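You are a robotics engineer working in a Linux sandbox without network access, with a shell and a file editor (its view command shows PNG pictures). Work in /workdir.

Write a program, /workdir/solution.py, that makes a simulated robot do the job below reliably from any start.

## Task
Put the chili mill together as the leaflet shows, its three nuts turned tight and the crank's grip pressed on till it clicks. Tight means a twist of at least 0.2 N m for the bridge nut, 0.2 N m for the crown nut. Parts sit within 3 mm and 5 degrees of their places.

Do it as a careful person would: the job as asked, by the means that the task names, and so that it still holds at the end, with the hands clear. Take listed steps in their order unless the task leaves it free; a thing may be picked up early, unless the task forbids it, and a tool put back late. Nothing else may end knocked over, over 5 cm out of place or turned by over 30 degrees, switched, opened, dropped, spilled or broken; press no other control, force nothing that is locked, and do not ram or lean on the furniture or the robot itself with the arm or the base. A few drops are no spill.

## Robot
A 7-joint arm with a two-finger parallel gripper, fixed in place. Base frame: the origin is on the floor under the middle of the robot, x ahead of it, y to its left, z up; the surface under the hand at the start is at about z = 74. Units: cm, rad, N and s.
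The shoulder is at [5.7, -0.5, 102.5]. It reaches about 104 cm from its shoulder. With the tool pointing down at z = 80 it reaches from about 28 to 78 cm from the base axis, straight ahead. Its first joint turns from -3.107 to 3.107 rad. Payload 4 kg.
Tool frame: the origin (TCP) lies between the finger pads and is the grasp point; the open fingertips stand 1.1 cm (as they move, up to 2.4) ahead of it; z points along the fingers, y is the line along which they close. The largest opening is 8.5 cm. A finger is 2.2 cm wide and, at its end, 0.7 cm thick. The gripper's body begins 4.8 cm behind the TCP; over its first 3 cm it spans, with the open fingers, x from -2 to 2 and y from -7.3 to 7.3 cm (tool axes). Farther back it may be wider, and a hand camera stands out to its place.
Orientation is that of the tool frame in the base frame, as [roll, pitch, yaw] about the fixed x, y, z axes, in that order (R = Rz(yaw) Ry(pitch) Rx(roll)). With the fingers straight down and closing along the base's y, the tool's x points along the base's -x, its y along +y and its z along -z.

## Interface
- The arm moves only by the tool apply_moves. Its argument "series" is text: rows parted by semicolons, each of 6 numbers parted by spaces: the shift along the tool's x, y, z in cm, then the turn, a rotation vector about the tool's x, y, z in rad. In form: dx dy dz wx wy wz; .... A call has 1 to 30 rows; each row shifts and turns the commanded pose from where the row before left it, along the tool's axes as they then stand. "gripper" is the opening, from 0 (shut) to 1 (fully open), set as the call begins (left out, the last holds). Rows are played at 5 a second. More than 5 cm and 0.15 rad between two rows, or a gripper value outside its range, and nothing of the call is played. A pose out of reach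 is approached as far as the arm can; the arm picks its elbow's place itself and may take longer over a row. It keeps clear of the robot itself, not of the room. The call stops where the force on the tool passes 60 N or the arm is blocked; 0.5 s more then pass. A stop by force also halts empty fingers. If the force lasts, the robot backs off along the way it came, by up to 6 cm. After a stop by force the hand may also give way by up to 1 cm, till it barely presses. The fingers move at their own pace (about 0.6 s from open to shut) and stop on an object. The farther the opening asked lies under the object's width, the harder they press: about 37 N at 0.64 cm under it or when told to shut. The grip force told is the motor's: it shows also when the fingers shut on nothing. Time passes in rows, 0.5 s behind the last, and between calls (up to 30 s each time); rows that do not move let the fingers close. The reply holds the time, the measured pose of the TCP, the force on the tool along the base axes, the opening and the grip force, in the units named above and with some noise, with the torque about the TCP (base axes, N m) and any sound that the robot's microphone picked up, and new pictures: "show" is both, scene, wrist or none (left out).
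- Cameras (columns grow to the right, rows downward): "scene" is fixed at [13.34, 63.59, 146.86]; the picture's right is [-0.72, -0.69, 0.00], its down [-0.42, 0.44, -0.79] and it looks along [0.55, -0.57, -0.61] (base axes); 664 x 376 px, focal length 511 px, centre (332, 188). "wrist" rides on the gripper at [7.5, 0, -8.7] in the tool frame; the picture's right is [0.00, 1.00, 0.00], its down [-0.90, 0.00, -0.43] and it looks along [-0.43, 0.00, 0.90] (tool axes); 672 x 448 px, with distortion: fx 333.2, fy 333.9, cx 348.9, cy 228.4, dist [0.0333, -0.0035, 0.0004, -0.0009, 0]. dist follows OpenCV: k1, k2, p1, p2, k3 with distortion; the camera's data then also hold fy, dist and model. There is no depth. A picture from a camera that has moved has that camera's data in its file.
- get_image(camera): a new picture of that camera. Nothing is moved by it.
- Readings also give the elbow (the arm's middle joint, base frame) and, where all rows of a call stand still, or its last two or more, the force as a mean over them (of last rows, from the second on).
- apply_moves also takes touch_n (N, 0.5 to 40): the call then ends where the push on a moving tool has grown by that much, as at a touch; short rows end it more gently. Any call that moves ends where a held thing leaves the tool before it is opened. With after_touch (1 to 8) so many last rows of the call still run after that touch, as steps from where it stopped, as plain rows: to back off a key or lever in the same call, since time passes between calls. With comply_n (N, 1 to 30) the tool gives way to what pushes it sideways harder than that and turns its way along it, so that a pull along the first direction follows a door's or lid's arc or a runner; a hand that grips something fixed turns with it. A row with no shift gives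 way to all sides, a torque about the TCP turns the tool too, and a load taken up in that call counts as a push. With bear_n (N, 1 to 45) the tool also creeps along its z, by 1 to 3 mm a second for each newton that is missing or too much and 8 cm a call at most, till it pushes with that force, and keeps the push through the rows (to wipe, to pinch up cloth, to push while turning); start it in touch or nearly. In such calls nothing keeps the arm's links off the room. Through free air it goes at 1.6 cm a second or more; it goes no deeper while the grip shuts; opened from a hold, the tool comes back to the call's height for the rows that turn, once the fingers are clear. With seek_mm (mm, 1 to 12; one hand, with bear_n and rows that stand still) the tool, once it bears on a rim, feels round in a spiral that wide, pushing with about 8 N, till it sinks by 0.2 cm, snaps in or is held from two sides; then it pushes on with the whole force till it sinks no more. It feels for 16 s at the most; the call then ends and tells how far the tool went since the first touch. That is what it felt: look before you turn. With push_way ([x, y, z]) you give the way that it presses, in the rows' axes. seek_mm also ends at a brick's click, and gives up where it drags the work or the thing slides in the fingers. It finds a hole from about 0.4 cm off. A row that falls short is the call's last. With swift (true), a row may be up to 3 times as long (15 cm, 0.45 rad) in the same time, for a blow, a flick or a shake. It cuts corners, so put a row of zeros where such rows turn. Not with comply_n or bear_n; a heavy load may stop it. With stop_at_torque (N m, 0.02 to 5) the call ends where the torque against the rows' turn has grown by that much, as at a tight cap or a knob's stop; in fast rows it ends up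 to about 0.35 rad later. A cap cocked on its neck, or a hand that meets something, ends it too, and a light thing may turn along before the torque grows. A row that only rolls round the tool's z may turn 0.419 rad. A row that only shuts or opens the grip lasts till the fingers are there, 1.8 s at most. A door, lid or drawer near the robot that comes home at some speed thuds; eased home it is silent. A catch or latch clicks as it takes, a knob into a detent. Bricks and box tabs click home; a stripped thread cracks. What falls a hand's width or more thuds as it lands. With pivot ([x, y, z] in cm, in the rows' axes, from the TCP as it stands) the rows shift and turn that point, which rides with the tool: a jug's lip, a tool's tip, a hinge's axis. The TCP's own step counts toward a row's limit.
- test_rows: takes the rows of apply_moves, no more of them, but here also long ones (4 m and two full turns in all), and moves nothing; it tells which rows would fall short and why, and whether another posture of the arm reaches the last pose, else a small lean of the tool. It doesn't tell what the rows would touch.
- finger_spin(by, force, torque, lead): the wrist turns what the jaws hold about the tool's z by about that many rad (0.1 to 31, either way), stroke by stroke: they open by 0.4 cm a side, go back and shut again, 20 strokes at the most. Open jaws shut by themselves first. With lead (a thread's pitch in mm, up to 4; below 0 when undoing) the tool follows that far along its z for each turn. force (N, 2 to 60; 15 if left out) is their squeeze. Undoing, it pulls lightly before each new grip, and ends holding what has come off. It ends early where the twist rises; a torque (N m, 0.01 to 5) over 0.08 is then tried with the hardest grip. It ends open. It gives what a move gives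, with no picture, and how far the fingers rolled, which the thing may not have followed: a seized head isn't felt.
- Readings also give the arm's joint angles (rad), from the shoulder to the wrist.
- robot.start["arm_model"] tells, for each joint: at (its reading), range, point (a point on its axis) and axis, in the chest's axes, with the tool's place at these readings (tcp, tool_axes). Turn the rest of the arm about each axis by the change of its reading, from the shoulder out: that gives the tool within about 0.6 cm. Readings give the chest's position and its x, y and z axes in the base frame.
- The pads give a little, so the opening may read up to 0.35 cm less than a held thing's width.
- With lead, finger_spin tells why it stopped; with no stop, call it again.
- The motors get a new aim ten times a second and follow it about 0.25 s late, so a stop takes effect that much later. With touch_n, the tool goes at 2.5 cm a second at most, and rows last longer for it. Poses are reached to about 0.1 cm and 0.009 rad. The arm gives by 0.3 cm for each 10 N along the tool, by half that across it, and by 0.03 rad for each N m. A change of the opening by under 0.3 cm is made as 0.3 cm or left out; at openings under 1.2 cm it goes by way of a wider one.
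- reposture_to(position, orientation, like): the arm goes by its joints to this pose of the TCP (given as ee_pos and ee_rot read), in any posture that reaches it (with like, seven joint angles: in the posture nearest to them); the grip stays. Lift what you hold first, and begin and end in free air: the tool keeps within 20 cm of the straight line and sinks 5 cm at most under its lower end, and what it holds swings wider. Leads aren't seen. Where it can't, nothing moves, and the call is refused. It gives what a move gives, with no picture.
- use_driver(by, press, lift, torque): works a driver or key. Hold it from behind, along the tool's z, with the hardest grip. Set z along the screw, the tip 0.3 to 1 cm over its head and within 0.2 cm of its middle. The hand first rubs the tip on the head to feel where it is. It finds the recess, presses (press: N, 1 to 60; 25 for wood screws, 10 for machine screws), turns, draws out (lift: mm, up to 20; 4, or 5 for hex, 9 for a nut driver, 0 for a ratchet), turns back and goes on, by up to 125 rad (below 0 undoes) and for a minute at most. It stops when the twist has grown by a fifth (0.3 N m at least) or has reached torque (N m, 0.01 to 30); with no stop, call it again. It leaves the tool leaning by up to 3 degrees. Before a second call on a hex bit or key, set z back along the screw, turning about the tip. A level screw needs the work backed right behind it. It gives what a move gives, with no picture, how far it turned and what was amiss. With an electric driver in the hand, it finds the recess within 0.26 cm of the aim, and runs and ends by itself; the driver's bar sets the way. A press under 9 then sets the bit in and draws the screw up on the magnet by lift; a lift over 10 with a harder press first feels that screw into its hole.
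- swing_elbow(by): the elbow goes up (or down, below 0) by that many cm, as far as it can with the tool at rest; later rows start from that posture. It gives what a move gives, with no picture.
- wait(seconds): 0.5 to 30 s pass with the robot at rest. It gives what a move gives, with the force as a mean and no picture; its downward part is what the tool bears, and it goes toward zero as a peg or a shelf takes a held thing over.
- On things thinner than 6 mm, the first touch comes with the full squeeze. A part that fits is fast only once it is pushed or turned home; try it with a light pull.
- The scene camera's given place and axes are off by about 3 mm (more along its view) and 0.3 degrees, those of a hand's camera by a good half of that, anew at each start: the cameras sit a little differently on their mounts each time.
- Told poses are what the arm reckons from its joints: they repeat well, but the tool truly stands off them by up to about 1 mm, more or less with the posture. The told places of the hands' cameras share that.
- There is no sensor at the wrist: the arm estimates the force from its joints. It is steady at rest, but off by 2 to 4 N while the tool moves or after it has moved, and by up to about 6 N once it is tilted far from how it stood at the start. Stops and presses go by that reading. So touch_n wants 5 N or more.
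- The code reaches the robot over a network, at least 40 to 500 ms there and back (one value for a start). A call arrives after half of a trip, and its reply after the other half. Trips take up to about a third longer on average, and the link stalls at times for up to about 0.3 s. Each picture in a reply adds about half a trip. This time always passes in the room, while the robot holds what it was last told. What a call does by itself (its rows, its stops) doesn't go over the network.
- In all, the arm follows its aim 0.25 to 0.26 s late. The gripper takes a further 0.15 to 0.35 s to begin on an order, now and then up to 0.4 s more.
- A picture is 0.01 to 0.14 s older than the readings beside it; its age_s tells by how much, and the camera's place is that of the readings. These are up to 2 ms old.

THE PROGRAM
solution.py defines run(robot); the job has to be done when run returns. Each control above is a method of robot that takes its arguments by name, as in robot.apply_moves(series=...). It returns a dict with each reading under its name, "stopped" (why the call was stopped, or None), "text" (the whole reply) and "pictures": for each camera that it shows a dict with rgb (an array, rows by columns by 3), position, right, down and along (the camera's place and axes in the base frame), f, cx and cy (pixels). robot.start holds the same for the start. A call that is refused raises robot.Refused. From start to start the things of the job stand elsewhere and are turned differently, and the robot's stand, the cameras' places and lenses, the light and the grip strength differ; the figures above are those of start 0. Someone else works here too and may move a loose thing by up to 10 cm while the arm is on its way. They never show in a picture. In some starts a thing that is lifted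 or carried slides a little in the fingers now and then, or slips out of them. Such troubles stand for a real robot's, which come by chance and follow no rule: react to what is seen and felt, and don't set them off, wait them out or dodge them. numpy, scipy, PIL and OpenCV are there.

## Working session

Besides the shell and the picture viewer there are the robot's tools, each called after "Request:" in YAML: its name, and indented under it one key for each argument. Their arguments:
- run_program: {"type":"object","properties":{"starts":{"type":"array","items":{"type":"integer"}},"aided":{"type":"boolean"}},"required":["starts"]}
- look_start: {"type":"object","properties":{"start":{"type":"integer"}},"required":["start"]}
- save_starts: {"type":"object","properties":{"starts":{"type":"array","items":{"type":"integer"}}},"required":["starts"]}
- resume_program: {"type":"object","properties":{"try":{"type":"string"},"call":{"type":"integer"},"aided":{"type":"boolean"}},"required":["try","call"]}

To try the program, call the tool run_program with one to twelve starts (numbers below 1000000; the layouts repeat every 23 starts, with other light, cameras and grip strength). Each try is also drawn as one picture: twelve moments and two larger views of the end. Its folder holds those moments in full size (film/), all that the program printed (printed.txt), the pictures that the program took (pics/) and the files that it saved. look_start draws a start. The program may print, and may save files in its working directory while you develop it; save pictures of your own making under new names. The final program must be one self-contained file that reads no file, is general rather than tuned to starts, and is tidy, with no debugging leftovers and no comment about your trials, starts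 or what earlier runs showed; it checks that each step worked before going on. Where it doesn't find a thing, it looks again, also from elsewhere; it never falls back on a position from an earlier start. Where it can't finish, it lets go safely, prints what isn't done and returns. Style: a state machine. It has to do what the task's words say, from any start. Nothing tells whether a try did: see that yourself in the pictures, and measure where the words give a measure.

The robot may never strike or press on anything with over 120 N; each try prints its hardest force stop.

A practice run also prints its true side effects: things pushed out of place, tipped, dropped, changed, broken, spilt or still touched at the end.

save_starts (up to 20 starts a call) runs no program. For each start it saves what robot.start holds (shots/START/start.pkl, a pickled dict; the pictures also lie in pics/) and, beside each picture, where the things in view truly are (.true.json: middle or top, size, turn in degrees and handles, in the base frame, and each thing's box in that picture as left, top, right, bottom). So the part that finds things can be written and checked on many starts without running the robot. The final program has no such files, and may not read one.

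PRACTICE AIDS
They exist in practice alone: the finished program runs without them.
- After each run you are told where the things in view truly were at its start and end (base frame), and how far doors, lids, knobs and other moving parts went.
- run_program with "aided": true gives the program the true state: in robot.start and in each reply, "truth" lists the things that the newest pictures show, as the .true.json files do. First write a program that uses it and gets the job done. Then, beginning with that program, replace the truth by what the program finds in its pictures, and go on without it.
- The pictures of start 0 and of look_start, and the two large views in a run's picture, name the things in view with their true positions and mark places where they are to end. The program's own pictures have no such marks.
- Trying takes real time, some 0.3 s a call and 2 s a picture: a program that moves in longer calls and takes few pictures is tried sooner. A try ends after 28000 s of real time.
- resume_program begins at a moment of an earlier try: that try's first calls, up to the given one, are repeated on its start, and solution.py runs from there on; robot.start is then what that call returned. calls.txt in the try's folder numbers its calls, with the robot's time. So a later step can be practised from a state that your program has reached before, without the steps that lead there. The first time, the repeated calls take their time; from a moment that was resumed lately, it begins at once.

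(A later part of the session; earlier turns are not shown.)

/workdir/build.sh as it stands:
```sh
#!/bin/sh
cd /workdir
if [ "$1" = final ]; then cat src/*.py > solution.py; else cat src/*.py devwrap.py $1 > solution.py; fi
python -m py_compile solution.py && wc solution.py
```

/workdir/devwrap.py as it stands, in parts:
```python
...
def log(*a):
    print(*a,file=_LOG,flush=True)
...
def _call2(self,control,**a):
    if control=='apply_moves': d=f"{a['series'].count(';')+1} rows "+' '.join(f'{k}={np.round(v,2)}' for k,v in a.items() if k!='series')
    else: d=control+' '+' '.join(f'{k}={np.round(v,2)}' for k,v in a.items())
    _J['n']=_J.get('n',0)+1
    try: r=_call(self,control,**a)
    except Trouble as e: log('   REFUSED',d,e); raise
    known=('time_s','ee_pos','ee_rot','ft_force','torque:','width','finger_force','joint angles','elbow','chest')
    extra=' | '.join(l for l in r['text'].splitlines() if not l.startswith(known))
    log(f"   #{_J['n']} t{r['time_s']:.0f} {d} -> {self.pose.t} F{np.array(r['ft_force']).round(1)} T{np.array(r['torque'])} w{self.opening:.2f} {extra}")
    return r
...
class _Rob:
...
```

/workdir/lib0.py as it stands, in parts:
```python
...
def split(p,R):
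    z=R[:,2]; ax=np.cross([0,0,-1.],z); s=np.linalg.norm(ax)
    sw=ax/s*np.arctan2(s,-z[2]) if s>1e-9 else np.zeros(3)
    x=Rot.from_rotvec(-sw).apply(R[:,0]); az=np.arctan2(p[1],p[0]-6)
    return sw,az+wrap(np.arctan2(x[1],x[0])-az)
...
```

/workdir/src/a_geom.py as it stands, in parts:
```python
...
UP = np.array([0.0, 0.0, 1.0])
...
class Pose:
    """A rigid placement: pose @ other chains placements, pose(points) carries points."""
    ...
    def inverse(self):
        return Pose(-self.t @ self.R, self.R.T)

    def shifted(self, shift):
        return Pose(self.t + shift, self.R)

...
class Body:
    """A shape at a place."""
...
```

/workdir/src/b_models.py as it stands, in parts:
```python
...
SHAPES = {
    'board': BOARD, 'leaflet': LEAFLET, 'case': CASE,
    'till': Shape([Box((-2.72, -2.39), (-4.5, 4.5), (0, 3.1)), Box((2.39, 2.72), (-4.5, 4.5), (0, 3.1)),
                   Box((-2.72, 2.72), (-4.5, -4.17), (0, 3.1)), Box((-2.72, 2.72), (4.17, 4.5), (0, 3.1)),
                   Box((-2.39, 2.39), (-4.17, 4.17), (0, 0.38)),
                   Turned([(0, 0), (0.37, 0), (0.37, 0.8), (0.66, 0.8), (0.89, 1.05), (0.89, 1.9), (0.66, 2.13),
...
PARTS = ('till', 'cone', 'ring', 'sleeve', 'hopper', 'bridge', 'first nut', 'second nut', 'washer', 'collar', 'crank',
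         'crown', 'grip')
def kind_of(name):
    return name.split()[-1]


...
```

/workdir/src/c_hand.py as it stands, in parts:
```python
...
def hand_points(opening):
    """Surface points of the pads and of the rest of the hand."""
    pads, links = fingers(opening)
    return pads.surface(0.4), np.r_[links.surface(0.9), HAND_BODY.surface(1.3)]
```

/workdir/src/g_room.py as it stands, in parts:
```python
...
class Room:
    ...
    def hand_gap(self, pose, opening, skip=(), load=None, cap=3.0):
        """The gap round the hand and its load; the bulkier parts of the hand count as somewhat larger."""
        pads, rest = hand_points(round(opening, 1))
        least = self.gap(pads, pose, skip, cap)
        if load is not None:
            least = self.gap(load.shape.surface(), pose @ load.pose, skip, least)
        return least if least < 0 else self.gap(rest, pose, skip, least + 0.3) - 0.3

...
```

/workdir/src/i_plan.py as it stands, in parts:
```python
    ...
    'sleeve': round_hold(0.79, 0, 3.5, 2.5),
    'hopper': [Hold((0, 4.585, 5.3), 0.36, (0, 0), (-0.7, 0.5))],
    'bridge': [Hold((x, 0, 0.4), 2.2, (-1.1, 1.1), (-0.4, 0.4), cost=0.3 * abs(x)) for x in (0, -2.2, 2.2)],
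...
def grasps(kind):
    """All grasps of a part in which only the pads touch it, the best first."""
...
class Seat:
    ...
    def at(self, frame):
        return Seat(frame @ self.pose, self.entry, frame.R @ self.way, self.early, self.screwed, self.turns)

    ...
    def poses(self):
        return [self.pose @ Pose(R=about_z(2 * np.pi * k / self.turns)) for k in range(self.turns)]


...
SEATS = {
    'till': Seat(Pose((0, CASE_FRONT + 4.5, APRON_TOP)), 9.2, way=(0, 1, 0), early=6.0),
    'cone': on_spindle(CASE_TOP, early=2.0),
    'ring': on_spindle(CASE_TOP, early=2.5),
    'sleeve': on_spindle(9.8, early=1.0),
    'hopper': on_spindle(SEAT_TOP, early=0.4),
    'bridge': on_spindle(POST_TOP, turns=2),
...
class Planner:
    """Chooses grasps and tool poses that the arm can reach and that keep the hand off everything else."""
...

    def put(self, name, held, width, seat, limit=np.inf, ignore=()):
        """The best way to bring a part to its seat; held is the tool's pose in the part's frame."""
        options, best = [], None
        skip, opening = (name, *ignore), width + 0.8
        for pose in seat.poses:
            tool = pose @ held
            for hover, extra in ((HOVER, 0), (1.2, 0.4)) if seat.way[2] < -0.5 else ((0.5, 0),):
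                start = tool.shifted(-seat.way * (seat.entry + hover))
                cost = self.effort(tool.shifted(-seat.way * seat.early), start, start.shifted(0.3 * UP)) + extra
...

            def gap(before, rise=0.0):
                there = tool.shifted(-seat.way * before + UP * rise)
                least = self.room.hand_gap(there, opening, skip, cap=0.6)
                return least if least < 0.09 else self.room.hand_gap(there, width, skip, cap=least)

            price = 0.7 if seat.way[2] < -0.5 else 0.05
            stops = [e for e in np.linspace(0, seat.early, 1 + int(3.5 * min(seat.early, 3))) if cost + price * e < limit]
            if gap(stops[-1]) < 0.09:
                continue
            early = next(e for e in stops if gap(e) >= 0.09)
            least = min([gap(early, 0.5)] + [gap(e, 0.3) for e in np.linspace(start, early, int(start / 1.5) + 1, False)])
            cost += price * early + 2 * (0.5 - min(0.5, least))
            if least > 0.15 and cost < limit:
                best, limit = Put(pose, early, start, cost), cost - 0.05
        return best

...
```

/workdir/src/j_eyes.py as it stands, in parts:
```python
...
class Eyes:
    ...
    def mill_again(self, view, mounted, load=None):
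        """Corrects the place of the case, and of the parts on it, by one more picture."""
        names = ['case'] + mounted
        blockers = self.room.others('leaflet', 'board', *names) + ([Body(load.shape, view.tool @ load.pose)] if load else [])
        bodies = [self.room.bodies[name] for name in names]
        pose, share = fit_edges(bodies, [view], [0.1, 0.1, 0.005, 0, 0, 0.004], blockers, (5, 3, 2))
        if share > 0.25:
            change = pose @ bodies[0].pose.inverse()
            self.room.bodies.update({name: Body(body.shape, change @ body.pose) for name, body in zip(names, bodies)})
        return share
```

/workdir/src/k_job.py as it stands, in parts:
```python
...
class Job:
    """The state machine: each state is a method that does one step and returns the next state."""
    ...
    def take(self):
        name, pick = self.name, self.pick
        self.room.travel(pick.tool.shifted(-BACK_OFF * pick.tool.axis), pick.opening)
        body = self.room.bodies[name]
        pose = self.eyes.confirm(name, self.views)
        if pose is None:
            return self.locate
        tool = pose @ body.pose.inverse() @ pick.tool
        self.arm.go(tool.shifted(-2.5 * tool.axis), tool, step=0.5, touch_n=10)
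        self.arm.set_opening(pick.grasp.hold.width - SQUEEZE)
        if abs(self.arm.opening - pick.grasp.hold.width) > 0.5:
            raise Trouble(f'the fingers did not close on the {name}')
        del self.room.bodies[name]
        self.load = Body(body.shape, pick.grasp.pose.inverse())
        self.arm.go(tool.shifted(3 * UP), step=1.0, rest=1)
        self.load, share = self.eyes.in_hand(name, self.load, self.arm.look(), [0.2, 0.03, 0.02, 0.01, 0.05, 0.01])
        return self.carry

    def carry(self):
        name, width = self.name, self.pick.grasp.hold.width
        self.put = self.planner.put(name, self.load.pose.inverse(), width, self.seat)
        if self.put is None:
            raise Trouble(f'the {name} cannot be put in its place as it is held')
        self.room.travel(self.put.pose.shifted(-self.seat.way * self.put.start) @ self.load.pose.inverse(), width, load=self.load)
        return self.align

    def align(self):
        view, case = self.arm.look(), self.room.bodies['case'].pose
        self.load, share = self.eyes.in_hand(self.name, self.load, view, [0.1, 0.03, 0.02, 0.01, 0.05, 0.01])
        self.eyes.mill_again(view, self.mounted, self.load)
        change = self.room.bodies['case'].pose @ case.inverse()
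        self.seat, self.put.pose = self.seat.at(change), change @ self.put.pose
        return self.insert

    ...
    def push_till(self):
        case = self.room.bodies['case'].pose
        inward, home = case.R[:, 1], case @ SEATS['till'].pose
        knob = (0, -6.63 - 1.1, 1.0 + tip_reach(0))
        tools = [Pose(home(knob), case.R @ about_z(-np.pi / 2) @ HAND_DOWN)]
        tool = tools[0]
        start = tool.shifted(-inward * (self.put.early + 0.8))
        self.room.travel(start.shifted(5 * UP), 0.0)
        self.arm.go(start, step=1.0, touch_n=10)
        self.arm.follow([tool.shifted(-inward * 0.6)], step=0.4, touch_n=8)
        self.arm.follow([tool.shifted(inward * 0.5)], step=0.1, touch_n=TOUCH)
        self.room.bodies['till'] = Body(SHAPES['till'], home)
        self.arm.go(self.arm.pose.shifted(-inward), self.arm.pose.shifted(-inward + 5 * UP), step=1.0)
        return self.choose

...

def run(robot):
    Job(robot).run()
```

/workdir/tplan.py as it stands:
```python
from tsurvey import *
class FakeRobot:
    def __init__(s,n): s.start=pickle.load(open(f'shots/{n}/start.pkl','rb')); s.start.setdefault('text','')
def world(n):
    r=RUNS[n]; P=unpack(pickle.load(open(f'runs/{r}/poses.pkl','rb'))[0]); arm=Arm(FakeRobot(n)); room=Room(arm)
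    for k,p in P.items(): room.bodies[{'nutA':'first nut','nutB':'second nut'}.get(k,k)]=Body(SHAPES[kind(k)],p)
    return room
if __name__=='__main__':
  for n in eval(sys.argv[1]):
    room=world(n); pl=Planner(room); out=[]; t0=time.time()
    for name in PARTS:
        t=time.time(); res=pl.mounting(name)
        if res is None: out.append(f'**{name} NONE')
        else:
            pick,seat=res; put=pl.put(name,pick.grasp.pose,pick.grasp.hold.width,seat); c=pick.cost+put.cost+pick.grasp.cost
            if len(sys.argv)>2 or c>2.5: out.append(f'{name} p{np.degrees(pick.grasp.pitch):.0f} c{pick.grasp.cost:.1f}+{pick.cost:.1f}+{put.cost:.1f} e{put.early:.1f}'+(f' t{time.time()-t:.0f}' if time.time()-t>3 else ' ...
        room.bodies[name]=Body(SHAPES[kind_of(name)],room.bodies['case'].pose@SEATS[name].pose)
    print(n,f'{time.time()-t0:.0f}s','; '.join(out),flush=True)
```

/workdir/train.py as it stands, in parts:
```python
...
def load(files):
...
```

```bash
cd /workdir; cut -c1-230 runs/012_start9/log.txt | grep -v "picture\|apply_xx" | sed -n '8,140p'
```

```text
   #14 t20 6 rows gripper=1.0 -> [ 64.02  19.88 100.89] F[-1.5 -0.5  0.7] T[ 0.1  -0.11 -0.09] w8.51 joints allow a turn about the tool's z of: [3.665, -3.665]
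  estimate: leaflet 7 views merit 0.54 at [88.53 30.44 87.28] axis [0. 0. 1.]  (0.0s)
  estimate: case 7 views merit 1.32 at [62.25 -0.66 84.5 ] axis [ 0. -0.  1.] err [0.05 0.14 0.2 ] tilt 0/0 (0.5s)
  estimate: till 7 views merit 1.14 at [51.78 30.02 76.6 ] axis [-0.  0.  1.] err [ 0.18  0.42 -0.1 ] tilt 0/0 (0.5s)
  estimate: cone 7 views merit 1.06 at [60.83 11.06 76.8 ] axis [0. 0. 1.] err [0.03 0.16 0.  ] tilt 0/0 (0.4s)
  estimate: ring 7 views merit 1.20 at [72.77 12.95 76.2 ] axis [-0. -0.  1.] err [0.07 0.15 0.  ] tilt 0/0 (0.4s)
  estimate: sleeve 7 views merit 1.24 at [43.26  6.49 75.75] axis [-0. -0.  1.] err [0.06 0.19 0.05] tilt 0/0 (0.1s)
  estimate: hopper 7 views merit 1.34 at [66.6  27.65 78.11] axis [-0. -0.  1.] err [0.1  0.25 0.01] tilt 0/0 (0.2s)
  estimate: bridge 7 views merit 1.30 at [ 71.83 -21.13  76.68] axis [ 0. -0.  1.] err [0.13 0.17 0.08] tilt 0/0 (0.5s)
  estimate: first nut 7 views merit 1.17 at [47.23 12.18 75.95] axis [-0.  0.  1.] err [0.03 0.18 0.05] tilt 0/0 (0.3s)
  estimate: second nut 7 views merit 1.02 at [47.71 -5.63 75.87] axis [0.25 0.12 0.96] err [-0.09  0.07 -0.03] tilt 16/0 (0.3s)
  estimate: washer 7 views merit 1.49 at [ 55.81 -26.66  76.25] axis [-0.  0.  1.] err [0.11 0.14 0.05] tilt 0/0 (0.2s)
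  estimate: collar 7 views merit 1.45 at [ 54.98 -33.19  74.5 ] axis [0. 0. 1.] err [ 0.08  0.11 -0.  ] tilt 0/0 (0.2s)
  estimate: crank 7 views merit 0.94 at [ 63.   -24.35  76.46] axis [-0.23  0.08  0.97] err [-0.1   0.25 -0.34] tilt 14/17 (0.4s)
  estimate: crown 7 views merit 1.31 at [41.2  -5.04 75.25] axis [ 0.04 -0.01  1.  ] err [0.1  0.16 0.15] tilt 2/0 (0.2s)
  estimate: grip 7 views merit 1.46 at [ 43.49 -34.9   75.39] axis [0.63 0.78 0.  ] err [ 0.09  0.1  -0.01] tilt 90/90 (0.2s)
   #17 t28 7 rows gripper=1.0 -> [ 64.7   -0.79 101.82] F[-0.8  0.7  1.1] T[ 0.1  -0.08 -0.04] w8.51 joints allow a turn about the tool's z of: [3.491, -3.316]
  estimate: case 1 views merit 1.49 at [62.3  -0.64 84.51] axis [-0. -0.  1.] err [0.1  0.16 0.21] tilt 0/0 (0.2s)
   #19 t33 18 rows gripper=1.0 -> [60.74  8.33 99.39] F[-1.7 -1.   1.9] T[ 0.36 -0.14  0.17] w8.51 joints allow a turn about the tool's z of: [5.236, -2.094]
  estimate: case 2 views merit 1.34 at [62.2  -0.7  84.42] axis [-0.  0.  1.] err [-0.    0.1   0.12] tilt 0/0 (0.4s)
== choose None
== locate till
   #21 t36 7 rows gripper=1.0 -> [51.77 29.83 86.82] F[-0.6 -0.8  0.8] T[ 0.19 -0.09 -0.05] w8.51 joints allow a turn about the tool's z of: [5.236, -2.269]
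  estimate: till 1 views merit 1.54 at [51.79 29.6  76.4 ] axis [-0.06  0.    1.  ] err [ 0.19 -0.   -0.3 ] tilt 3/0 (0.2s)
   #23 t41 21 rows gripper=1.0 -> [55.55 29.57 85.78] F[-0.8 -1.4  1.6] T[ 0.35 -0.26 -0.07] w8.51 joints allow a turn about the tool's z of: [2.793, -3.84]
  estimate: till 2 views merit 1.45 at [51.61 29.67 76.77] axis [ 0. -0.  1.] err [0.01 0.07 0.07] tilt 0/0 (0.3s)
  transfer: till pitch 16 cost 0.4+1.4 open 7.4 (1.6s)
== take till
   #25 t48 20 rows gripper=0.88 -> [52.69 32.   82.44] F[-1.9 -0.7  2.2] T[ 0.22 -0.29  0.1 ] w7.45 joints allow a turn about the tool's z of: [0.873, -6.109]
  confirm: [ 0.01 -0.02  0.  ] err [0.02 0.05 0.07] tilt 0/0 (0.1s)
   #27 t50 8 rows touch_n=10 -> [52.22 31.07 78.9 ] F[ 0.3 -0.3  2.2] T[0.23 0.09 0.  ] w7.39 joints allow a turn about the tool's z of: [0.873, -6.109]
   #28 t52 3 rows gripper=0.55 -> [52.26 31.07 78.94] F[-1.6 -0.6  1.9] T[0.24 0.05 0.  ] w5.49 mean force: [-1.16, -0.26, 1.88] | joints allow a turn about the tool's z of: [0.873, -6.109]
   #29 t54 5 rows  -> [52.31 31.07 82.01] F[-0.2 -0.7 -0.8] T[ 0.22  0.06 -0.15] w5.49 joints allow a turn about the tool's z of: [0.873, -6.109]
  in_hand: moved [-0.04 -0.01 -0.01] turned [-0.   -0.82 -0.12] share 0.41 err [-0.01  0.06 -0.03] tilt 1/0 (0.0s)
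== carry till
   #31 t60 24 rows  -> [51.64 -0.75 80.45] F[-0.4 -0.2  2.3] T[ 0.12 -0.05  0.12] w5.49 joints allow a turn about the tool's z of: [4.363, -4.189]
== align till left 9.79
  in_hand: moved [ 0.    0.03 -0.02] turned [0.   0.18 0.37] share 0.41 err [ 0.06  0.01 -0.04] tilt 0/1 (0.0s)
  mill_again: share 0.46868194490933746 case [64.7  -0.76 75.1 ] -90.06 (0.0s)
== insert till left 9.70
   #33 t61 2 rows  -> [51.6  -0.73 80.46] F[-0.6  0.7 -0.1] T[-0.02 -0.02  0.05] w5.49 joints allow a turn about the tool's z of: [4.363, -4.189]
   #34 t64 14 rows touch_n=6.0 -> [52.89 -0.63 80.45] F[-2.1 -1.   2.1] T[-0.01 -0.22  0.04] w5.49 joints allow a turn about the tool's z of: [4.189, -4.189]
   #35 t66 6 rows touch_n=6.0 -> [55.09 -0.77 80.47] F[-2.6  0.9  4.2] T[ 0.05  0.07 -0.04] w5.49 joints allow a turn about the tool's z of: [4.189, -4.189]
   #36 t68 9 rows touch_n=6.0 -> [55.98 -0.8  80.44] F[-3.1 -0.2  4.9] T[0.3  0.11 0.04] w5.49 joints allow a turn about the tool's z of: [4.189, -4.189]
== release till left 5.42
   #37 t70 3 rows gripper=0.73 -> [55.98 -0.81 80.43] F[-1.1  0.3  0.5] T[ 0.07 -0.05 -0.04] w6.27 mean force: [-1.14, 0.37, 0.7] | joints allow a turn about the tool's z of: [4.189, -4.189]
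== back_off till
   #38 t72 5 rows  -> [56.05 -0.78 84.27] F[ 0.1 -0.3  0.2] T[ 0.11  0.11 -0.26] w6.27 joints allow a turn about the tool's z of: [4.189, -4.189]
== push_till till
   #40 t78 28 rows gripper=0.0 -> [50.09 -0.77 84.98] F[ 0.7 -0.2  1.2] T[0.07 0.02 0.01] w0.00 joints allow a turn about the tool's z of: [0.873, -6.283]
   #41 t81 5 rows touch_n=10 -> [50.03 -0.72 80.03] F[-0.9 -0.1  2.2] T[ 0.13  0.02 -0.04] w0.00 joints allow a turn about the tool's z of: [0.873, -6.283]
   #42 t84 15 rows touch_n=8 -> [55.7  -0.7  80.06] F[-1.7 -0.8  0.2] T[ 0.11 -0.2  -0.08] w0.00 joints allow a turn about the tool's z of: [0.873, -6.283]
   #43 t87 11 rows touch_n=6.0 -> [56.44 -0.7  80.05] F[-1.8 -0.1  0.6] T[-0.04 -0.08 -0.04] w0.00 joints allow a turn about the tool's z of: [0.698, -6.283] | stopped in row 11: the force on the tool changed by as much as was ask
   #44 t89 6 rows  -> [55.39 -0.67 85.11] F[0.1 0.3 0.4] T[-0.02  0.03 -0.09] w0.00 joints allow a turn about the tool's z of: [0.873, -6.283]
== choose till
== locate cone
   #45 t94 18 rows gripper=1.0 -> [61.08 12.56 83.46] F[0.9 0.4 1.2] T[ 0.01  0.03 -0.11] w8.48 joints allow a turn about the tool's z of: [1.745, -5.585]
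  estimate: cone 1 views merit 1.18 at [60.83 11.04 76.8 ] axis [-0.  0.  1.] err [0.03 0.14 0.  ] tilt 0/0 (0.1s)
   #47 t100 30 rows gripper=1.0 -> [61.4  12.09 91.47] F[-3.2 -1.9  1.9] T[ 0.36 -0.44  0.1 ] w8.48 joints allow a turn about the tool's z of: [4.189, -2.618]
   #48 t102 4 rows gripper=1.0 -> [61.37 12.18 83.57] F[-0.1 -0.9  1.7] T[0.24 0.07 0.08] w8.48 joints allow a turn about the tool's z of: [4.189, -2.618]
  estimate: cone 2 views merit 1.19 at [60.81 11.02 76.89] axis [ 0. -0.  1.] err [0.01 0.12 0.09] tilt 0/0 (0.1s)
  transfer: cone pitch 24 cost 0.4+0.2 open 3.9 (3.1s)
== take cone
   #50 t111 26 rows gripper=0.46 -> [60.47 13.   82.78] F[-1.5  0.5  2.1] T[ 0.25 -0.17  0.13] w3.92 joints allow a turn about the tool's z of: [1.92, -5.411]
  confirm: [-0.  0.  0.] err [0.01 0.12 0.09] tilt 0/0 (0.1s)
   #52 t113 7 rows touch_n=10 -> [60.66 11.69 79.54] F[-0.2 -1.1  1.6] T[0.22 0.18 0.1 ] w3.92 joints allow a turn about the tool's z of: [1.92, -5.411]
   #53 t115 3 rows gripper=0.13 -> [60.66 11.67 79.64] F[-1.9 -1.2  4. ] T[ 0.34 -0.11  0.12] w1.88 mean force: [-1.77, -1.12, 2.62] | joints allow a turn about the tool's z of: [1.92, -5.411]
   #54 t117 4 rows  -> [60.65 11.75 82.49] F[-1.6  0.  -0.3] T[ 0.16 -0.14  0.  ] w1.88 joints allow a turn about the tool's z of: [1.92, -5.411]
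  in_hand: moved [-0.04  0.01  0.  ] turned [-0.01 -0.63 -0.  ] share 0.49 err [-0.04  0.09  0.12] tilt 1/0 (0.0s)
== carry cone left 1.55
   #56 t122 22 rows  -> [ 63.85  -0.7  100.21] F[ 0.4  0.4 -0.4] T[-0.1  -0.05 -0.13] w1.88 joints allow a turn about the tool's z of: [3.84, -3.84]
== align cone left 14.24
  in_hand: moved [ 0.02 -0.01  0.  ] turned [-0.02  0.16 -0.01] share 0.52 err [0.03 0.15 0.16] tilt 1/1 (0.0s)
  mill_again: share 0.6173854058441863 case [64.8  -0.67 75.1 ] -90.00 (0.1s)
== insert cone left 14.26
   #58 t124 3 rows  -> [63.99 -0.71 98.3 ] F[-0.4 -0.7  1. ] T[0.16 0.02 0.05] w1.88 joints allow a turn about the tool's z of: [3.84, -3.84]
   #59 t127 15 rows touch_n=6.0 -> [64.01 -0.77 96.83] F[0.  0.  0.9] T[0.12 0.07 0.05] w1.88 joints allow a turn about the tool's z of: [3.84, -3.84]
   #60 t133 26 rows touch_n=6.0 -> [64.   -0.77 86.48] F[-1.6 -0.4  0.2] T[ 0.06 -0.16  0.09] w1.88 joints allow a turn about the tool's z of: [4.014, -4.014]
   #61 t135 9 rows touch_n=6.0 -> [64.01 -0.73 86.12] F[0.5 0.2 2.5] T[0.04 0.2  0.17] w1.88 joints allow a turn about the tool's z of: [4.014, -4.014] | stopped in row 9: the force on the tool changed by as much as was asked; the
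== release cone left 0.15
   #62 t137 3 rows gripper=0.32 -> [64.02 -0.73 86.12] F[0.9 0.3 2.5] T[0.03 0.22 0.16] w2.72 mean force: [0.74, 0.26, 2.6] | joints allow a turn about the tool's z of: [4.014, -4.014]
== back_off cone
   #63 t138 5 rows  -> [63.16 -0.71 90.08] F[ 1.5  0.4 -0.1] T[ 0.03  0.19 -0.08] w2.72 joints allow a turn about the tool's z of: [4.014, -4.014]
== choose cone
== locate ring
   #65 t143 15 rows gripper=1.0 -> [71.47 12.44 83.18] F[-0.6 -1.2 -0.2] T[ 0.25 -0.06 -0.02] w8.51 joints allow a turn about the tool's z of: [3.491, -3.142]
  estimate: ring 1 views merit 1.23 at [72.67 12.93 76.2 ] axis [0. 0. 1.] err [-0.03  0.13 -0.  ] tilt 0/0 (0.2s)
   #67 t147 15 rows gripper=1.0 -> [72.41 14.45 83.3 ] F[-1.4 -0.2  1. ] T[ 0.13 -0.08  0.12] w8.51 joints allow a turn about the tool's z of: [4.712, -1.745]
  estimate: ring 2 views merit 1.23 at [72.68 12.93 76.19] axis [0. 0. 1.] err [-0.02  0.13 -0.01] tilt 0/0 (0.1s)
  transfer: ring pitch 24 cost 0.4+0.2 open 7.2 (4.3s)
== take ring
   #69 t154 8 rows gripper=0.85 -> [73.06 10.88 81.16] F[ 1.4  0.3 -0.2] T[ 0.08  0.14 -0.08] w7.25 joints allow a turn about the tool's z of: [5.061, -1.396]
  confirm: [ 0.04 -0.    0.  ] err [ 0.02  0.13 -0.01] tilt 0/0 (0.1s)
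   #71 t156 8 rows touch_n=10 -> [72.82 12.41 77.83] F[ 1.1 -1.1  1.8] T[ 0.19 -0.04  0.02] w7.25 joints allow a turn about the tool's z of: [5.061, -1.396]
   #72 t158 3 rows gripper=0.52 -> [72.82 12.38 77.88] F[ 1.6 -1.1  1. ] T[0.32 0.01 0.03] w5.21 mean force: [1.12, -1.26, 1.41] | joints allow a turn about the tool's z of: [5.061, -1.396]
   #73 t160 5 rows  -> [72.82 12.37 80.85] F[ 0.6 -2.2 -1.4] T[ 0.31  0.02 -0.08] w5.21 joints allow a turn about the tool's z of: [5.061, -1.396]
  in_hand: moved [-0.11 -0.01 -0.  ] turned [ 0.01 -3.05  0.01] share 0.47 err [ 0.02  0.06 -0.11] tilt 3/0 (0.0s)
== carry ring left -3.63
   #75 t163 13 rows  -> [64.71 -1.3  98.74] F[0.4 0.1 0.3] T[ 0.15 -0.13  0.1 ] w5.21 joints allow a turn about the tool's z of: [5.236, -1.745]
== align ring left 14.30
  in_hand: moved [-0.01  0.    0.  ] turned [ 0.06 -0.38  0.03] share 0.48 err [ 0.02  0.1  -0.1 ] tilt 1/4 (0.0s)
  mill_again: share 0.4628151601618825 case [64.76 -0.71 75.1 ] -89.94 (0.1s)
== insert ring left 14.30
   #77 t165 4 rows  -> [64.71 -1.31 96.76] F[ 1.4 -0.9 -1.4] T[ 0.19 -0.02  0.  ] w5.21 joints allow a turn about the tool's z of: [5.236, -1.92]
   #78 t169 15 rows touch_n=6.0 -> [64.73 -1.19 95.28] F[-0.2 -1.  -0.3] T[ 0.03 -0.19  0.  ] w5.21 joints allow a turn about the tool's z of: [5.236, -1.92]
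   #79 t173 20 rows touch_n=6.0 -> [64.69 -1.18 87.33] F[ 1.  -1.  -2.2] T[ 0.36 -0.09  0.08] w5.21 joints allow a turn about the tool's z of: [5.411, -1.92]
   #80 t175 7 rows touch_n=6.0 -> [64.7  -1.23 86.71] F[ 1.8  1.6 -1.2] T[-0.19  0.13  0.05] w5.21 joints allow a turn about the tool's z of: [5.411, -1.92]
== release ring left 2.27
   #81 t177 3 rows gripper=0.71 -> [64.71 -1.24 86.75] F[2.  0.8 0.5] T[-0.01  0.11  0.01] w6.05 mean force: [2.03, 0.94, 0.11] | joints allow a turn about the tool's z of: [5.411, -1.92]
== back_off ring
   #82 t178 5 rows  -> [64.72 -1.28 90.84] F[ 1.2 -1.5  0.3] T[ 0.25  0.09 -0.05] w6.05 joints allow a turn about the tool's z of: [5.236, -1.92]
== choose ring
== locate sleeve
   #84 t182 15 rows gripper=1.0 -> [43.49  4.77 82.14] F[ 0.5 -1.   2.6] T[0.28 0.1  0.1 ] w8.51 joints allow a turn about the tool's z of: [5.76, -2.618]
  estimate: sleeve 1 views merit 1.47 at [43.19  6.49 76.09] axis [-0.01  0.01  1.  ] err [-0.01  0.19  0.39] tilt 1/0 (0.1s)
   #86 t187 18 rows gripper=1.0 -> [44.21  6.45 82.57] F[-0.8 -2.   0.9] T[ 0.38 -0.29 -0.12] w8.51 joints allow a turn about the tool's z of: [4.014, -4.189]
  estimate: sleeve 2 views merit 1.37 at [43.2   6.38 75.75] axis [-0.  0.  1.] err [-0.    0.08  0.05] tilt 0/0 (0.1s)
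  transfer: sleeve pitch 0 cost 0.0+0.0 open 3.6 (2.6s)
== take sleeve
   #88 t192 5 rows gripper=0.42 -> [43.23  6.34 81.87] F[ 1.3 -2.1  2.3] T[0.5  0.08 0.02] w3.56 joints allow a turn about the tool's z of: [4.014, -4.538]
  confirm: [ 0.02  0.   -0.  ] err [0.02 0.08 0.05] tilt 0/0 (0.1s)
   #90 t194 8 rows touch_n=10 -> [43.14  6.34 78.19] F[ 0.9 -0.1  1.9] T[0.1  0.02 0.06] w3.56 joints allow a turn about the tool's z of: [4.014, -4.363]
   #91 t196 3 rows gripper=0.09 -> [43.15  6.35 78.18] F[ 1.  -0.1  2.2] T[0.11 0.01 0.05] w1.60 mean force: [1.04, -0.11, 2.01] | joints allow a turn about the tool's z of: [4.014, -4.363]
   #92 t197 5 rows  -> [43.24  6.36 81.19] F[-0.2  0.2 -0.5] T[ 0.05 -0.06 -0.13] w1.60 joints allow a turn about the tool's z of: [4.014, -4.538]
  in_hand: moved [-0.03 -0.    0.  ] turned [-0.03 -0.45 -0.  ] share 0.61 err [-0.06  0.04 -0.08] tilt 1/0 (0.0s)
== carry sleeve left -4.61
   #94 t200 10 rows  -> [ 64.55  -0.81 100.2 ] F[-0.6  0.8  0.7] T[-0.14 -0.06 -0.02] w1.60 mean force: [-0.58, 0.25, 0.98] | joints allow a turn about the tool's z of: [3.491, -3.316]
== align sleeve left 11.07
  in_hand: moved [-0.01  0.    0.  ] turned [0.03 0.18 0.  ] share 0.60 err [-0.04  0.13 -0.07] tilt 0/1 (0.0s)
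  mill_again: share 0.5120168589439063 case [64.81 -0.68 75.1 ] -89.93 (0.1s)
== insert sleeve left 11.08
   #96 t202 3 rows  -> [64.72 -0.64 98.23] F[0.1 0.7 1.3] T[ 0.1  -0.03 -0.02] w1.60 joints allow a turn about the tool's z of: [3.491, -3.316]
   #97 t206 15 rows touch_n=6.0 -> [64.7  -0.69 96.89] F[-1.1 -0.9  0.6] T[ 0.17 -0.1   0.03] w1.60 joints allow a turn about the tool's z of: [3.491, -3.316]
```

View /workdir/runs/012_start9/film.png

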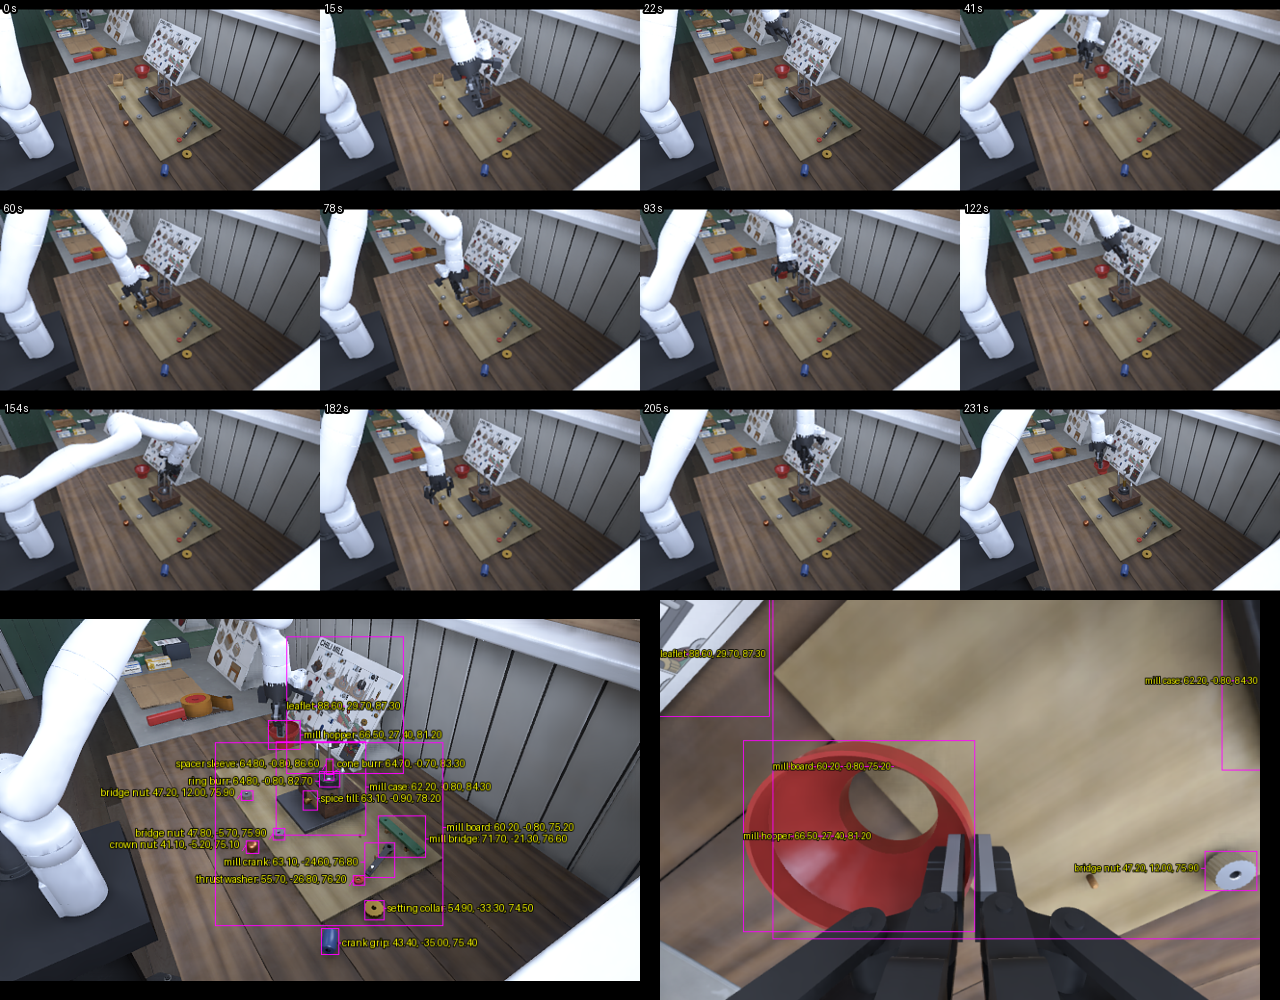

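```bash
cd /workdir; ls -la --time-style=full-iso runs/012_start9 | cut -c24-; ls -l --time-style=full-iso runs/012_start9/pics | sed -n '2p;$p' | cut -c24-; tail -22 runs/012_start9/log.txt | head -9| cut -c1-150; grep -n "in_hand" runs/012_start9/log.txt | tail -1; grep stopped runs/012_start9/log.txt | tail -1 | cut -c150-; tail -3 runs/012_start9/calls.txt | cut -c1-150
python - <<'E'
p='src/i_plan.py'; s=open(p).read()
s=s.replace("def put(self, name, held, width, seat, limit=np.inf, ignore=()):","def put(self, name, held, width, seat, limit=np.inf, ignore=(), margin=0.12):")
s=s.replace("return least if least < 0.09 else","return least if least < margin else").replace("if gap(stops[-1]) < 0.09:","if gap(stops[-1]) < margin:").replace("if gap(e) >= 0.09)","if gap(e) >= margin)").replace("if least > 0.15 and cost < limit:","if least > margin and cost < limit:")
open(p,'w').write(s)
p='src/k_job.py'; s=open(p).read()
s=s.replace('''        self.put = self.planner.put(name, self.load.pose.inverse(), width, self.seat)
''','''        puts = (self.planner.put(name, self.load.pose.inverse(), width, self.seat, margin=m) for m in (0.1, -0.05))
        self.put = next(filter(None, puts), None)
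''')
s=s.replace("[0.2, 0.03, 0.02, 0.01, 0.05, 0.01]","[0.2, 0.03, 0.01, 0.003, 0.003, 0.003]").replace("[0.1, 0.03, 0.02, 0.01, 0.05, 0.01]","[0.1, 0.03, 0.01, 0.003, 0.003, 0.003]")
open(p,'w').write(s)
p='devwrap.py'; s=open(p).read()
s=s.replace("'elbow','chest')","'elbow','chest','joints allow','mean force')")
s=s.replace("if not l.startswith(known))","if not l.startswith(known)).replace('the force on the tool changed by as much as was asked','TOUCH').replace('; the commanded pose is now the measured one','')")
s=s.replace(''' T{np.array(r['torque'])} w''',''' w''')
s=s.replace('''def run(robot):
    j=_J['job']=Job(_Rob(robot))
    try: j.run()''','''_choose=Job.choose
def _choose2(self):
    _J.setdefault('saved',{})[_J.get('n',0)]=dict(bodies={k:(b.pose.t,b.pose.R) for k,b in self.room.bodies.items()},mounted=list(self.mounted),corr=(self.arm.correction.t,self.arm.correction.R))
    _pk.dump(_J['saved'],open('saved.pkl','wb')); log('SAVED',_J.get('n',0)); return _choose(self)
Job.choose=_choose2
RESUME=None
def run(robot):
    j=_J['job']=Job(_Rob(robot))
    if RESUME:
        n,st=_pk.loads(base64.b64decode(RESUME)); _J['n']=n; j.room.bodies={k:Body(SHAPES[kind_of(k)],Pose(*p)) for k,p in st['bodies'].items()}; j.mounted=st['mounted']; j.arm.correction=Pose(*st['corr']); j.eyes.calibrated=True
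        first=j.survey
        def once(): del j.survey; return j.choose
        j.survey=once
    try: j.run()''')
open(p,'w').write(s)
E
cat > res.py <<'E'
"res.py RUN N : dev build that resumes from the state saved at call N"
import sys,pickle,base64,os
d=pickle.load(open(f'runs/{sys.argv[1]}/saved.pkl','rb'))
if len(sys.argv)<3: print({n:len(s['mounted']) for n,s in d.items()}); sys.exit()
n=int(sys.argv[2]); open('_res.py','w').write(f"RESUME={base64.b64encode(pickle.dumps((n,d[n])))!r}\n"); os.system('./build.sh _res.py')
E
cat > lg.sh <<'E'
#!/bin/sh
# lg.sh RUN FROM-PATTERN [N]: the log from the first line that matches on
sed -n "/$2/,\$p" /workdir/runs/$1/log.txt | grep -v "picture [0-9]" | head -${3:-60} | sed 's/  */ /g' | cut -c1-${4:-200}
E
chmod +x lg.sh; ./build.sh
```

```text
nt     4096 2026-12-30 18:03:27.389205286 +0000 .
nt     4096 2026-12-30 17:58:16.185192159 +0000 ..
nt     2430 1970-01-01 00:00:00.000000000 +0000 calls.txt
nt     4096 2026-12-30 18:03:27.373205285 +0000 film
nt  1629779 1970-01-01 00:00:00.000000000 +0000 film.png
nt    19309 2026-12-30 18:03:04.389204315 +0000 log.txt
nt     4096 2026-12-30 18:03:04.330018681 +0000 pics
nt      301 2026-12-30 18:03:04.385204315 +0000 printed.txt
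nt 13494385 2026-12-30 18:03:04.389204315 +0000 shots.pkl
nt   199423 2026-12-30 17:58:16.190684708 +0000 solution.py
t    196 1970-01-01 00:00:00.000000000 +0000 000_scene.json
t 323010 1970-01-01 00:00:00.000000000 +0000 138_wrist.png
  confirm: [ 0.03 -0.02  0.  ] err [0.02 0.13 0.09] tilt 0/0 (0.1s)
   #108 t228 9 rows touch_n=10 -> [63.83 23.84 82.95] F[-0.4 -1.6  2.3] T[0.34 0.02 0.14] w2.35 joints allow a turn about the tool's z of: [2.443, -4.
   #109 t229 3 rows gripper=0.0 -> [63.81 23.84 82.96] F[-0.1 -1.4  2.7] T[0.29 0.12 0.15] w0.48 mean force: [-0.09, -1.4, 2.47] | joints allow a turn
   #110 t231 5 rows  -> [63.85 23.81 86.03] F[-1.1 -0.8 -0.3] T[ 0.13  0.02 -0.19] w0.48 joints allow a turn about the tool's z of: [2.443, -4.363]
   #111 picture 38 wrist
  in_hand: moved [-0.08  0.04  0.01] turned [ 0.03  0.14 -0.  ] share 0.44 err [-0.    0.17  0.01] tilt 0/1 (0.0s)
== carry hopper left -6.56
!! TROUBLE the hopper cannot be put in its place as it is held
Traceback (most recent call last):
198:  in_hand: moved [-0.08  0.04  0.01] turned [ 0.03  0.14 -0.  ] share 0.44 err [-0.    0.17  0.01] tilt 0/1 (0.0s)
, -3.316] | stopped in row 3: the force on the tool changed by as much as was asked; the commanded pose now lies on the row's line, as far along as the tool got
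109 229.4 s apply_moves
110 231.0 s apply_moves
111 231.1 s get_image
  2656  10961 200371 solution.py
```

Request:
run_program:
  starts: [9]
  aided: true

```text
start 9: the program ran to its end; ended at 254 s after 106 calls; force stops 0; side effects: none; picture: runs/013_start9/film.png
truly, at the start (base frame, cm): mill case middle [62.2, -0.8, 84.3], turned -90.0 degrees; spice till middle [51.6, 29.6, 76.7], turned 156.0 degrees; cone burr middle [60.8, 10.9, 76.8], turned -126.0 degrees; ring burr middle [72.7, 12.8, 76.2], turned 8.0 degrees; spacer sleeve middle [43.2, 6.3, 75.7], turned 119.0 degrees; mill hopper middle [66.5, 27.4, 78.1], turned 71.0 degrees; mill bridge middle [71.7, -21.3, 76.6], turned -90.0 degrees; thrust washer middle [55.7, -26.8, 76.2], turned -90.0 degrees; setting collar middle [54.9, -33.3, 74.5], turned -104.0 degrees; mill crank middle [63.1, -24.6, 76.8], turned -159.0 degrees; bridge nut middle [47.2, 12.0, 75.9], turned 108.0 degrees; bridge nut middle [47.8, -5.7, 75.9], turned 71.0 degrees; crown nut middle [41.1, -5.2, 75.1], turned -121.0 degrees; crank grip middle [43.4, -35.0, 75.4], turned 50.0 degrees
truly, at the end (base frame, cm): mill case middle [62.4, -0.9, 84.3], turned -89.0 degrees; spice till middle [63.3, -1.0, 78.2], turned -90.0 degrees; cone burr middle [65.0, -0.8, 83.3], turned -47.0 degrees; ring burr middle [64.9, -0.8, 82.7], turned 177.0 degrees; spacer sleeve middle [64.9, -0.8, 86.6], turned -160.0 degrees; mill hopper middle [66.5, 27.4, 78.1], turned 71.0 degrees; mill bridge middle [71.7, -21.3, 76.6], turned -90.0 degrees; thrust washer middle [55.7, -26.8, 76.2], turned -90.0 degrees; setting collar middle [54.9, -33.3, 74.5], turned -104.0 degrees; mill crank middle [63.1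, -24.6, 76.8], turned -159.0 degrees; bridge nut middle [47.2, 12.0, 75.9], turned 108.0 degrees; bridge nut middle [47.8, -5.7, 75.9], turned 70.0 degrees; crown nut middle [41.1, -5.2, 75.1], turned -121.0 degrees; crank grip middle [43.4, -35.0, 75.4], turned 50.0 degrees; leaflet middle [88.6, 29.7, 87.3], turned -89.0 degrees; mill board middle [60.2, -0.8, 75.2], turned -90.0 degrees
on.py", line 1510, in run
    state = state()
  File "solution.py", line 2637, in g
    try: return f(self,*a)
                ~^^^^^^^^^
  File "solution.py", line 1525, in locate
    raise Trouble(f'there is no way to mount the {self.name}')
<run_path>.Trouble: there is no way to mount the hopper
```

```bash
cd /workdir; ./lg.sh 013_start9 "== take hopper" 400 | grep -v "estimate\|gripper=1.0\|== \(choose\|locate\|back\|carry\)" | head -75
```

```text
(no output)
```

```bash
cd /workdir; python res.py 013_start9; ./lg.sh 013_start9 "== push_till" 400 | grep "touch_n\|mill_ag\|release\|bear" | head -40; cat > t4.py <<'E'
from tplan import *
room=world(9); pl=Planner(room)
for name in PARTS[:4]: room.bodies[name]=Body(SHAPES[kind_of(name)],room.bodies['case'].pose@SEATS[name].pose)
seat=SEATS['hopper'].at(room.bodies['case'].pose)
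for g in grasps('hopper')[:14]:
    res=[]
    for pose in seat.poses[:12]:
        tool=pose@g.pose
        pads,rest=hand_points(1.2)
        res.append(round(room.hand_gap(tool.shifted(UP*0.4),1.16,('hopper',),cap=.9),1))
    print(round(np.degrees(g.pitch)),round(g.cost,2),g.pose.t.round(2),res)
E
python t4.py
```

```text
{20: 0, 43: 1, 63: 2, 83: 3, 102: 4}
 #40 t100 5 rows touch_n=10 -> [50.1 -0.78 80.05] F[-0.3 -0.6 1.5] w0.00 
 #41 t104 15 rows touch_n=8 -> [55.62 -0.81 80.09] F[-0.9 0.3 1. ] w0.00 
 #42 t107 12 rows touch_n=6.0 -> [56.63 -0.72 80.11] F[-1.5 -0.6 0.4] w0.00 stopped in row 12: TOUCH; the commanded pose now lies on the row's line, as far along as the tool got
 #51 t133 8 rows touch_n=10 -> [60.7 11.68 79.5 ] F[0. 0.2 0.2] w3.92 
 mill_again: share 0.6113923370389818 case [65.01 -0.75 75.1 ] -89.67 (0.1s)
 #58 t147 15 rows touch_n=6.0 -> [64.28 -0.78 96.91] F[-1.8 -0.6 1.9] w1.88 
 #59 t153 27 rows touch_n=6.0 -> [64.2 -0.77 86.49] F[ 1.3 -0.1 -0.5] w1.88 
 #60 t156 9 rows touch_n=6.0 -> [64.22 -0.75 86.05] F[-0.9 -1. 1.5] w1.88 stopped in row 9: TOUCH; the commanded pose now lies on the row's line, as far along as the tool got
== release cone left 0.08
 #70 t181 7 rows touch_n=10 -> [72.61 13.64 78.11] F[-1.9 -0.4 3.1] w7.25 
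 mill_again: share 0.49042644178384887 case [64.96 -0.76 75.1 ] -89.55 (0.1s)
 #78 t198 14 rows touch_n=6.0 -> [64.89 -1.5 95.48] F[ 0.6 -1.3 -1.2] w5.21 
 #79 t203 22 rows touch_n=6.0 -> [64.9 -1.52 86.73] F[ 0.9 0.7 -0.3] w5.21 
 #80 t205 6 rows touch_n=6.0 -> [64.9 -1.47 86.21] F[ 1.1 -0.1 0.7] w5.21 
== release ring left 1.64
 #90 t223 8 rows touch_n=10 -> [43.17 6.39 78.22] F[-0.3 -1.8 2.3] w3.56 
 mill_again: share 0.4815999784077192 case [64.97 -0.76 75.1 ] -89.71 (0.1s)
 #97 t235 15 rows touch_n=6.0 -> [64.92 -0.7 96.74] F[ 0.4 -0.1 1.2] w1.60 
 #98 t240 18 rows touch_n=6.0 -> [64.96 -0.76 89.58] F[-0.8 -0.4 1.8] w1.60 
 #99 t242 8 rows touch_n=6.0 -> [64.89 -0.76 89.11] F[0.1 0.1 6.3] w1.60 
== release sleeve left -0.02
0 0.0 [0.   4.58 7.02] [-0.4, -0.4, -0.4, -0.4, -0.4, -0.3, -0.5, -0.3, -0.4, -0.4, -0.4, -0.4]
0 0.0 [0.   4.58 7.02] [-0.4, -0.4, -0.4, -0.4, -0.4, -0.3, -0.5, -0.3, -0.4, -0.4, -0.4, -0.4]
0 0.26 [0.   4.58 7.22] [-0.4, -0.4, -0.4, -0.4, -0.4, -0.3, -0.5, -0.3, -0.4, -0.4, -0.4, -0.4]
0 0.26 [0.   4.58 7.22] [-0.4, -0.4, -0.4, -0.4, -0.4, -0.3, -0.5, -0.3, -0.4, -0.4, -0.4, -0.4]
8 0.33 [-0.27  4.58  7.2 ] [-0.3, -0.3, -0.3, -0.3, -0.3, -0.3, -0.5, -0.3, -0.3, -0.3, -0.3, -0.3]
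8 0.33 [0.27 4.58 7.2 ] [-0.3, -0.3, -0.3, -0.3, -0.3, -0.3, -0.5, -0.3, -0.3, -0.3, -0.3, -0.3]
-8 0.33 [0.27 4.58 7.2 ] [-0.3, -0.3, -0.3, -0.3, -0.3, -0.3, -0.5, -0.3, -0.3, -0.3, -0.3, -0.3]
-8 0.33 [-0.27  4.58  7.2 ] [-0.3, -0.3, -0.3, -0.3, -0.3, -0.3, -0.5, -0.3, -0.3, -0.3, -0.3, -0.3]
0 0.44 [0.   4.58 7.37] [-0.2, -0.2, -0.2, -0.2, -0.2, -0.3, -0.5, -0.3, -0.2, -0.2, -0.2, -0.2]
0 0.44 [0.   4.58 7.37] [-0.2, -0.2, -0.2, -0.2, -0.2, -0.3, -0.5, -0.3, -0.2, -0.2, -0.2, -0.2]
16 0.45 [-0.53  4.58  7.14] [-0.2, -0.2, -0.2, -0.2, -0.2, -0.3, -0.5, -0.4, -0.2, -0.2, -0.2, -0.2]
16 0.45 [0.53 4.58 7.14] [-0.2, -0.2, -0.2, -0.2, -0.2, -0.4, -0.5, -0.3, -0.2, -0.2, -0.2, -0.2]
-16 0.45 [0.53 4.58 7.14] [-0.2, -0.2, -0.2, -0.2, -0.2, -0.4, -0.5, -0.3, -0.2, -0.2, -0.2, -0.2]
-16 0.45 [-0.53  4.58  7.14] [-0.2, -0.2, -0.2, -0.2, -0.2, -0.3, -0.5, -0.4, -0.2, -0.2, -0.2, -0.2]
```

```bash
cd /workdir; cat > t4.py <<'E'
from tplan import *
room=world(9); pl=Planner(room)
for name in PARTS[:4]: room.bodies[name]=Body(SHAPES[kind_of(name)],room.bodies['case'].pose@SEATS[name].pose)
seat=SEATS['hopper'].at(room.bodies['case'].pose)
for g in grasps('hopper'):
    if g.pitch>0 and g.pose.t[0]>0:
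        tool=seat.poses[2]@g.pose
        print(round(np.degrees(g.pitch)),round(g.cost,2),g.pose.t.round(2),[round(room.hand_gap(tool.shifted(UP*e),1.16,('hopper',),cap=.9),2) for e in (0,.4,.8,1.2)])
E
python t4.py
```

```text
8 0.33 [0.27 4.58 7.2 ] [-0.36, -0.32, 0.08, 0.11]
16 0.45 [0.53 4.58 7.14] [-0.34, -0.18, 0.1, 0.17]
8 0.57 [0.29 4.58 7.35] [-0.34, -0.18, 0.1, 0.17]
8 0.89 [0.32 4.58 7.55] [-0.34, 0.02, 0.1, 0.28]
16 1.01 [0.63 4.58 7.48] [-0.26, 0.1, 0.14, 0.4]
8 1.19 [0.34 4.58 7.7 ] [-0.22, 0.1, 0.14, 0.4]
```

```bash
cd /workdir; sed -i "s/Hold((0, 4.585, 5.3), 0.36,/Hold((0, 4.53, 5.3), 0.48,/; s/'hopper': on_spindle(SEAT_TOP, early=0.4)/'hopper': on_spindle(SEAT_TOP, early=1.1)/" src/i_plan.py; sed -i 's/1.16/1.28/' t4.py; python t4.py
python - <<'E'
p='src/k_job.py'; s=open(p).read()
s=s.replace("tool.shifted(inward * 0.5)","tool.shifted(inward * 0.1)")
open(p,'w').write(s)
p='src/j_eyes.py'; s=open(p).read()
s=s.replace("[0.1, 0.1, 0.005, 0, 0, 0.004]","[0.15, 0.15, 0.005, 0, 0, 0.01]")
open(p,'w').write(s)
p='devwrap.py'; s=open(p).read()
s=s.replace("""'; the commanded pose is now the measured one','')""","""'; the commanded pose is now the measured one','').split('; the commanded pose now')[0]""")
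open(p,'w').write(s)
E
python res.py 013_start9 102; sed -n 100,104p runs/013_start9/calls.txt
```

```text
8 0.13 [0.24 4.53 7.01] [-0.46, -0.46, -0.1, 0.0]
16 0.25 [0.47 4.53 6.96] [-0.44, -0.36, 0.0, 0.01]
8 0.33 [0.27 4.53 7.2 ] [-0.44, -0.3, 0.0, 0.02]
24 0.38 [0.7  4.53 6.87] [0.12, 0.12, 0.14, 0.14]
16 0.45 [0.53 4.53 7.15] [-0.44, -0.18, 0.0, 0.08]
8 0.57 [0.29 4.53 7.35] [-0.44, -0.16, 0.0, 0.08]
24 0.58 [0.78 4.53 7.06] [0.18, 0.18, 0.2, 0.25]
32 0.64 [1.02 4.53 6.93] [0.7, 0.7, 0.7, 0.71]
16 0.69 [0.57 4.53 7.29] [-0.42, -0.02, 0.0, 0.2]
24 0.82 [0.84 4.53 7.19] [0.24, 0.24, 0.24, 0.35]
32 0.88 [1.1  4.53 7.06] [0.77, 0.77, 0.77, 0.77]
8 0.89 [0.32 4.53 7.55] [-0.36, 0.0, 0.0, 0.23]
16 1.01 [0.63 4.53 7.48] [-0.24, 0.0, 0.05, 0.35]
24 1.14 [0.92 4.53 7.38] [0.3, 0.3, 0.32, 0.51]
8 1.19 [0.34 4.53 7.7 ] [-0.22, 0.0, 0.05, 0.35]
32 1.26 [1.2  4.53 7.23] [0.84, 0.84, 0.84, 0.84]
16 1.31 [0.67 4.53 7.63] [-0.1, 0.0, 0.15, 0.44]
24 1.38 [0.99 4.53 7.51] [0.34, 0.34, 0.4, 0.54]
32 1.56 [1.28 4.53 7.35] [0.89, 0.89, 0.89, 0.89]
  2657  10966 204455 solution.py
100 243.7 s apply_moves
101 245.3 s apply_moves
102 245.4 s get_image
103 247.9 s apply_moves
104 248.0 s get_image
```

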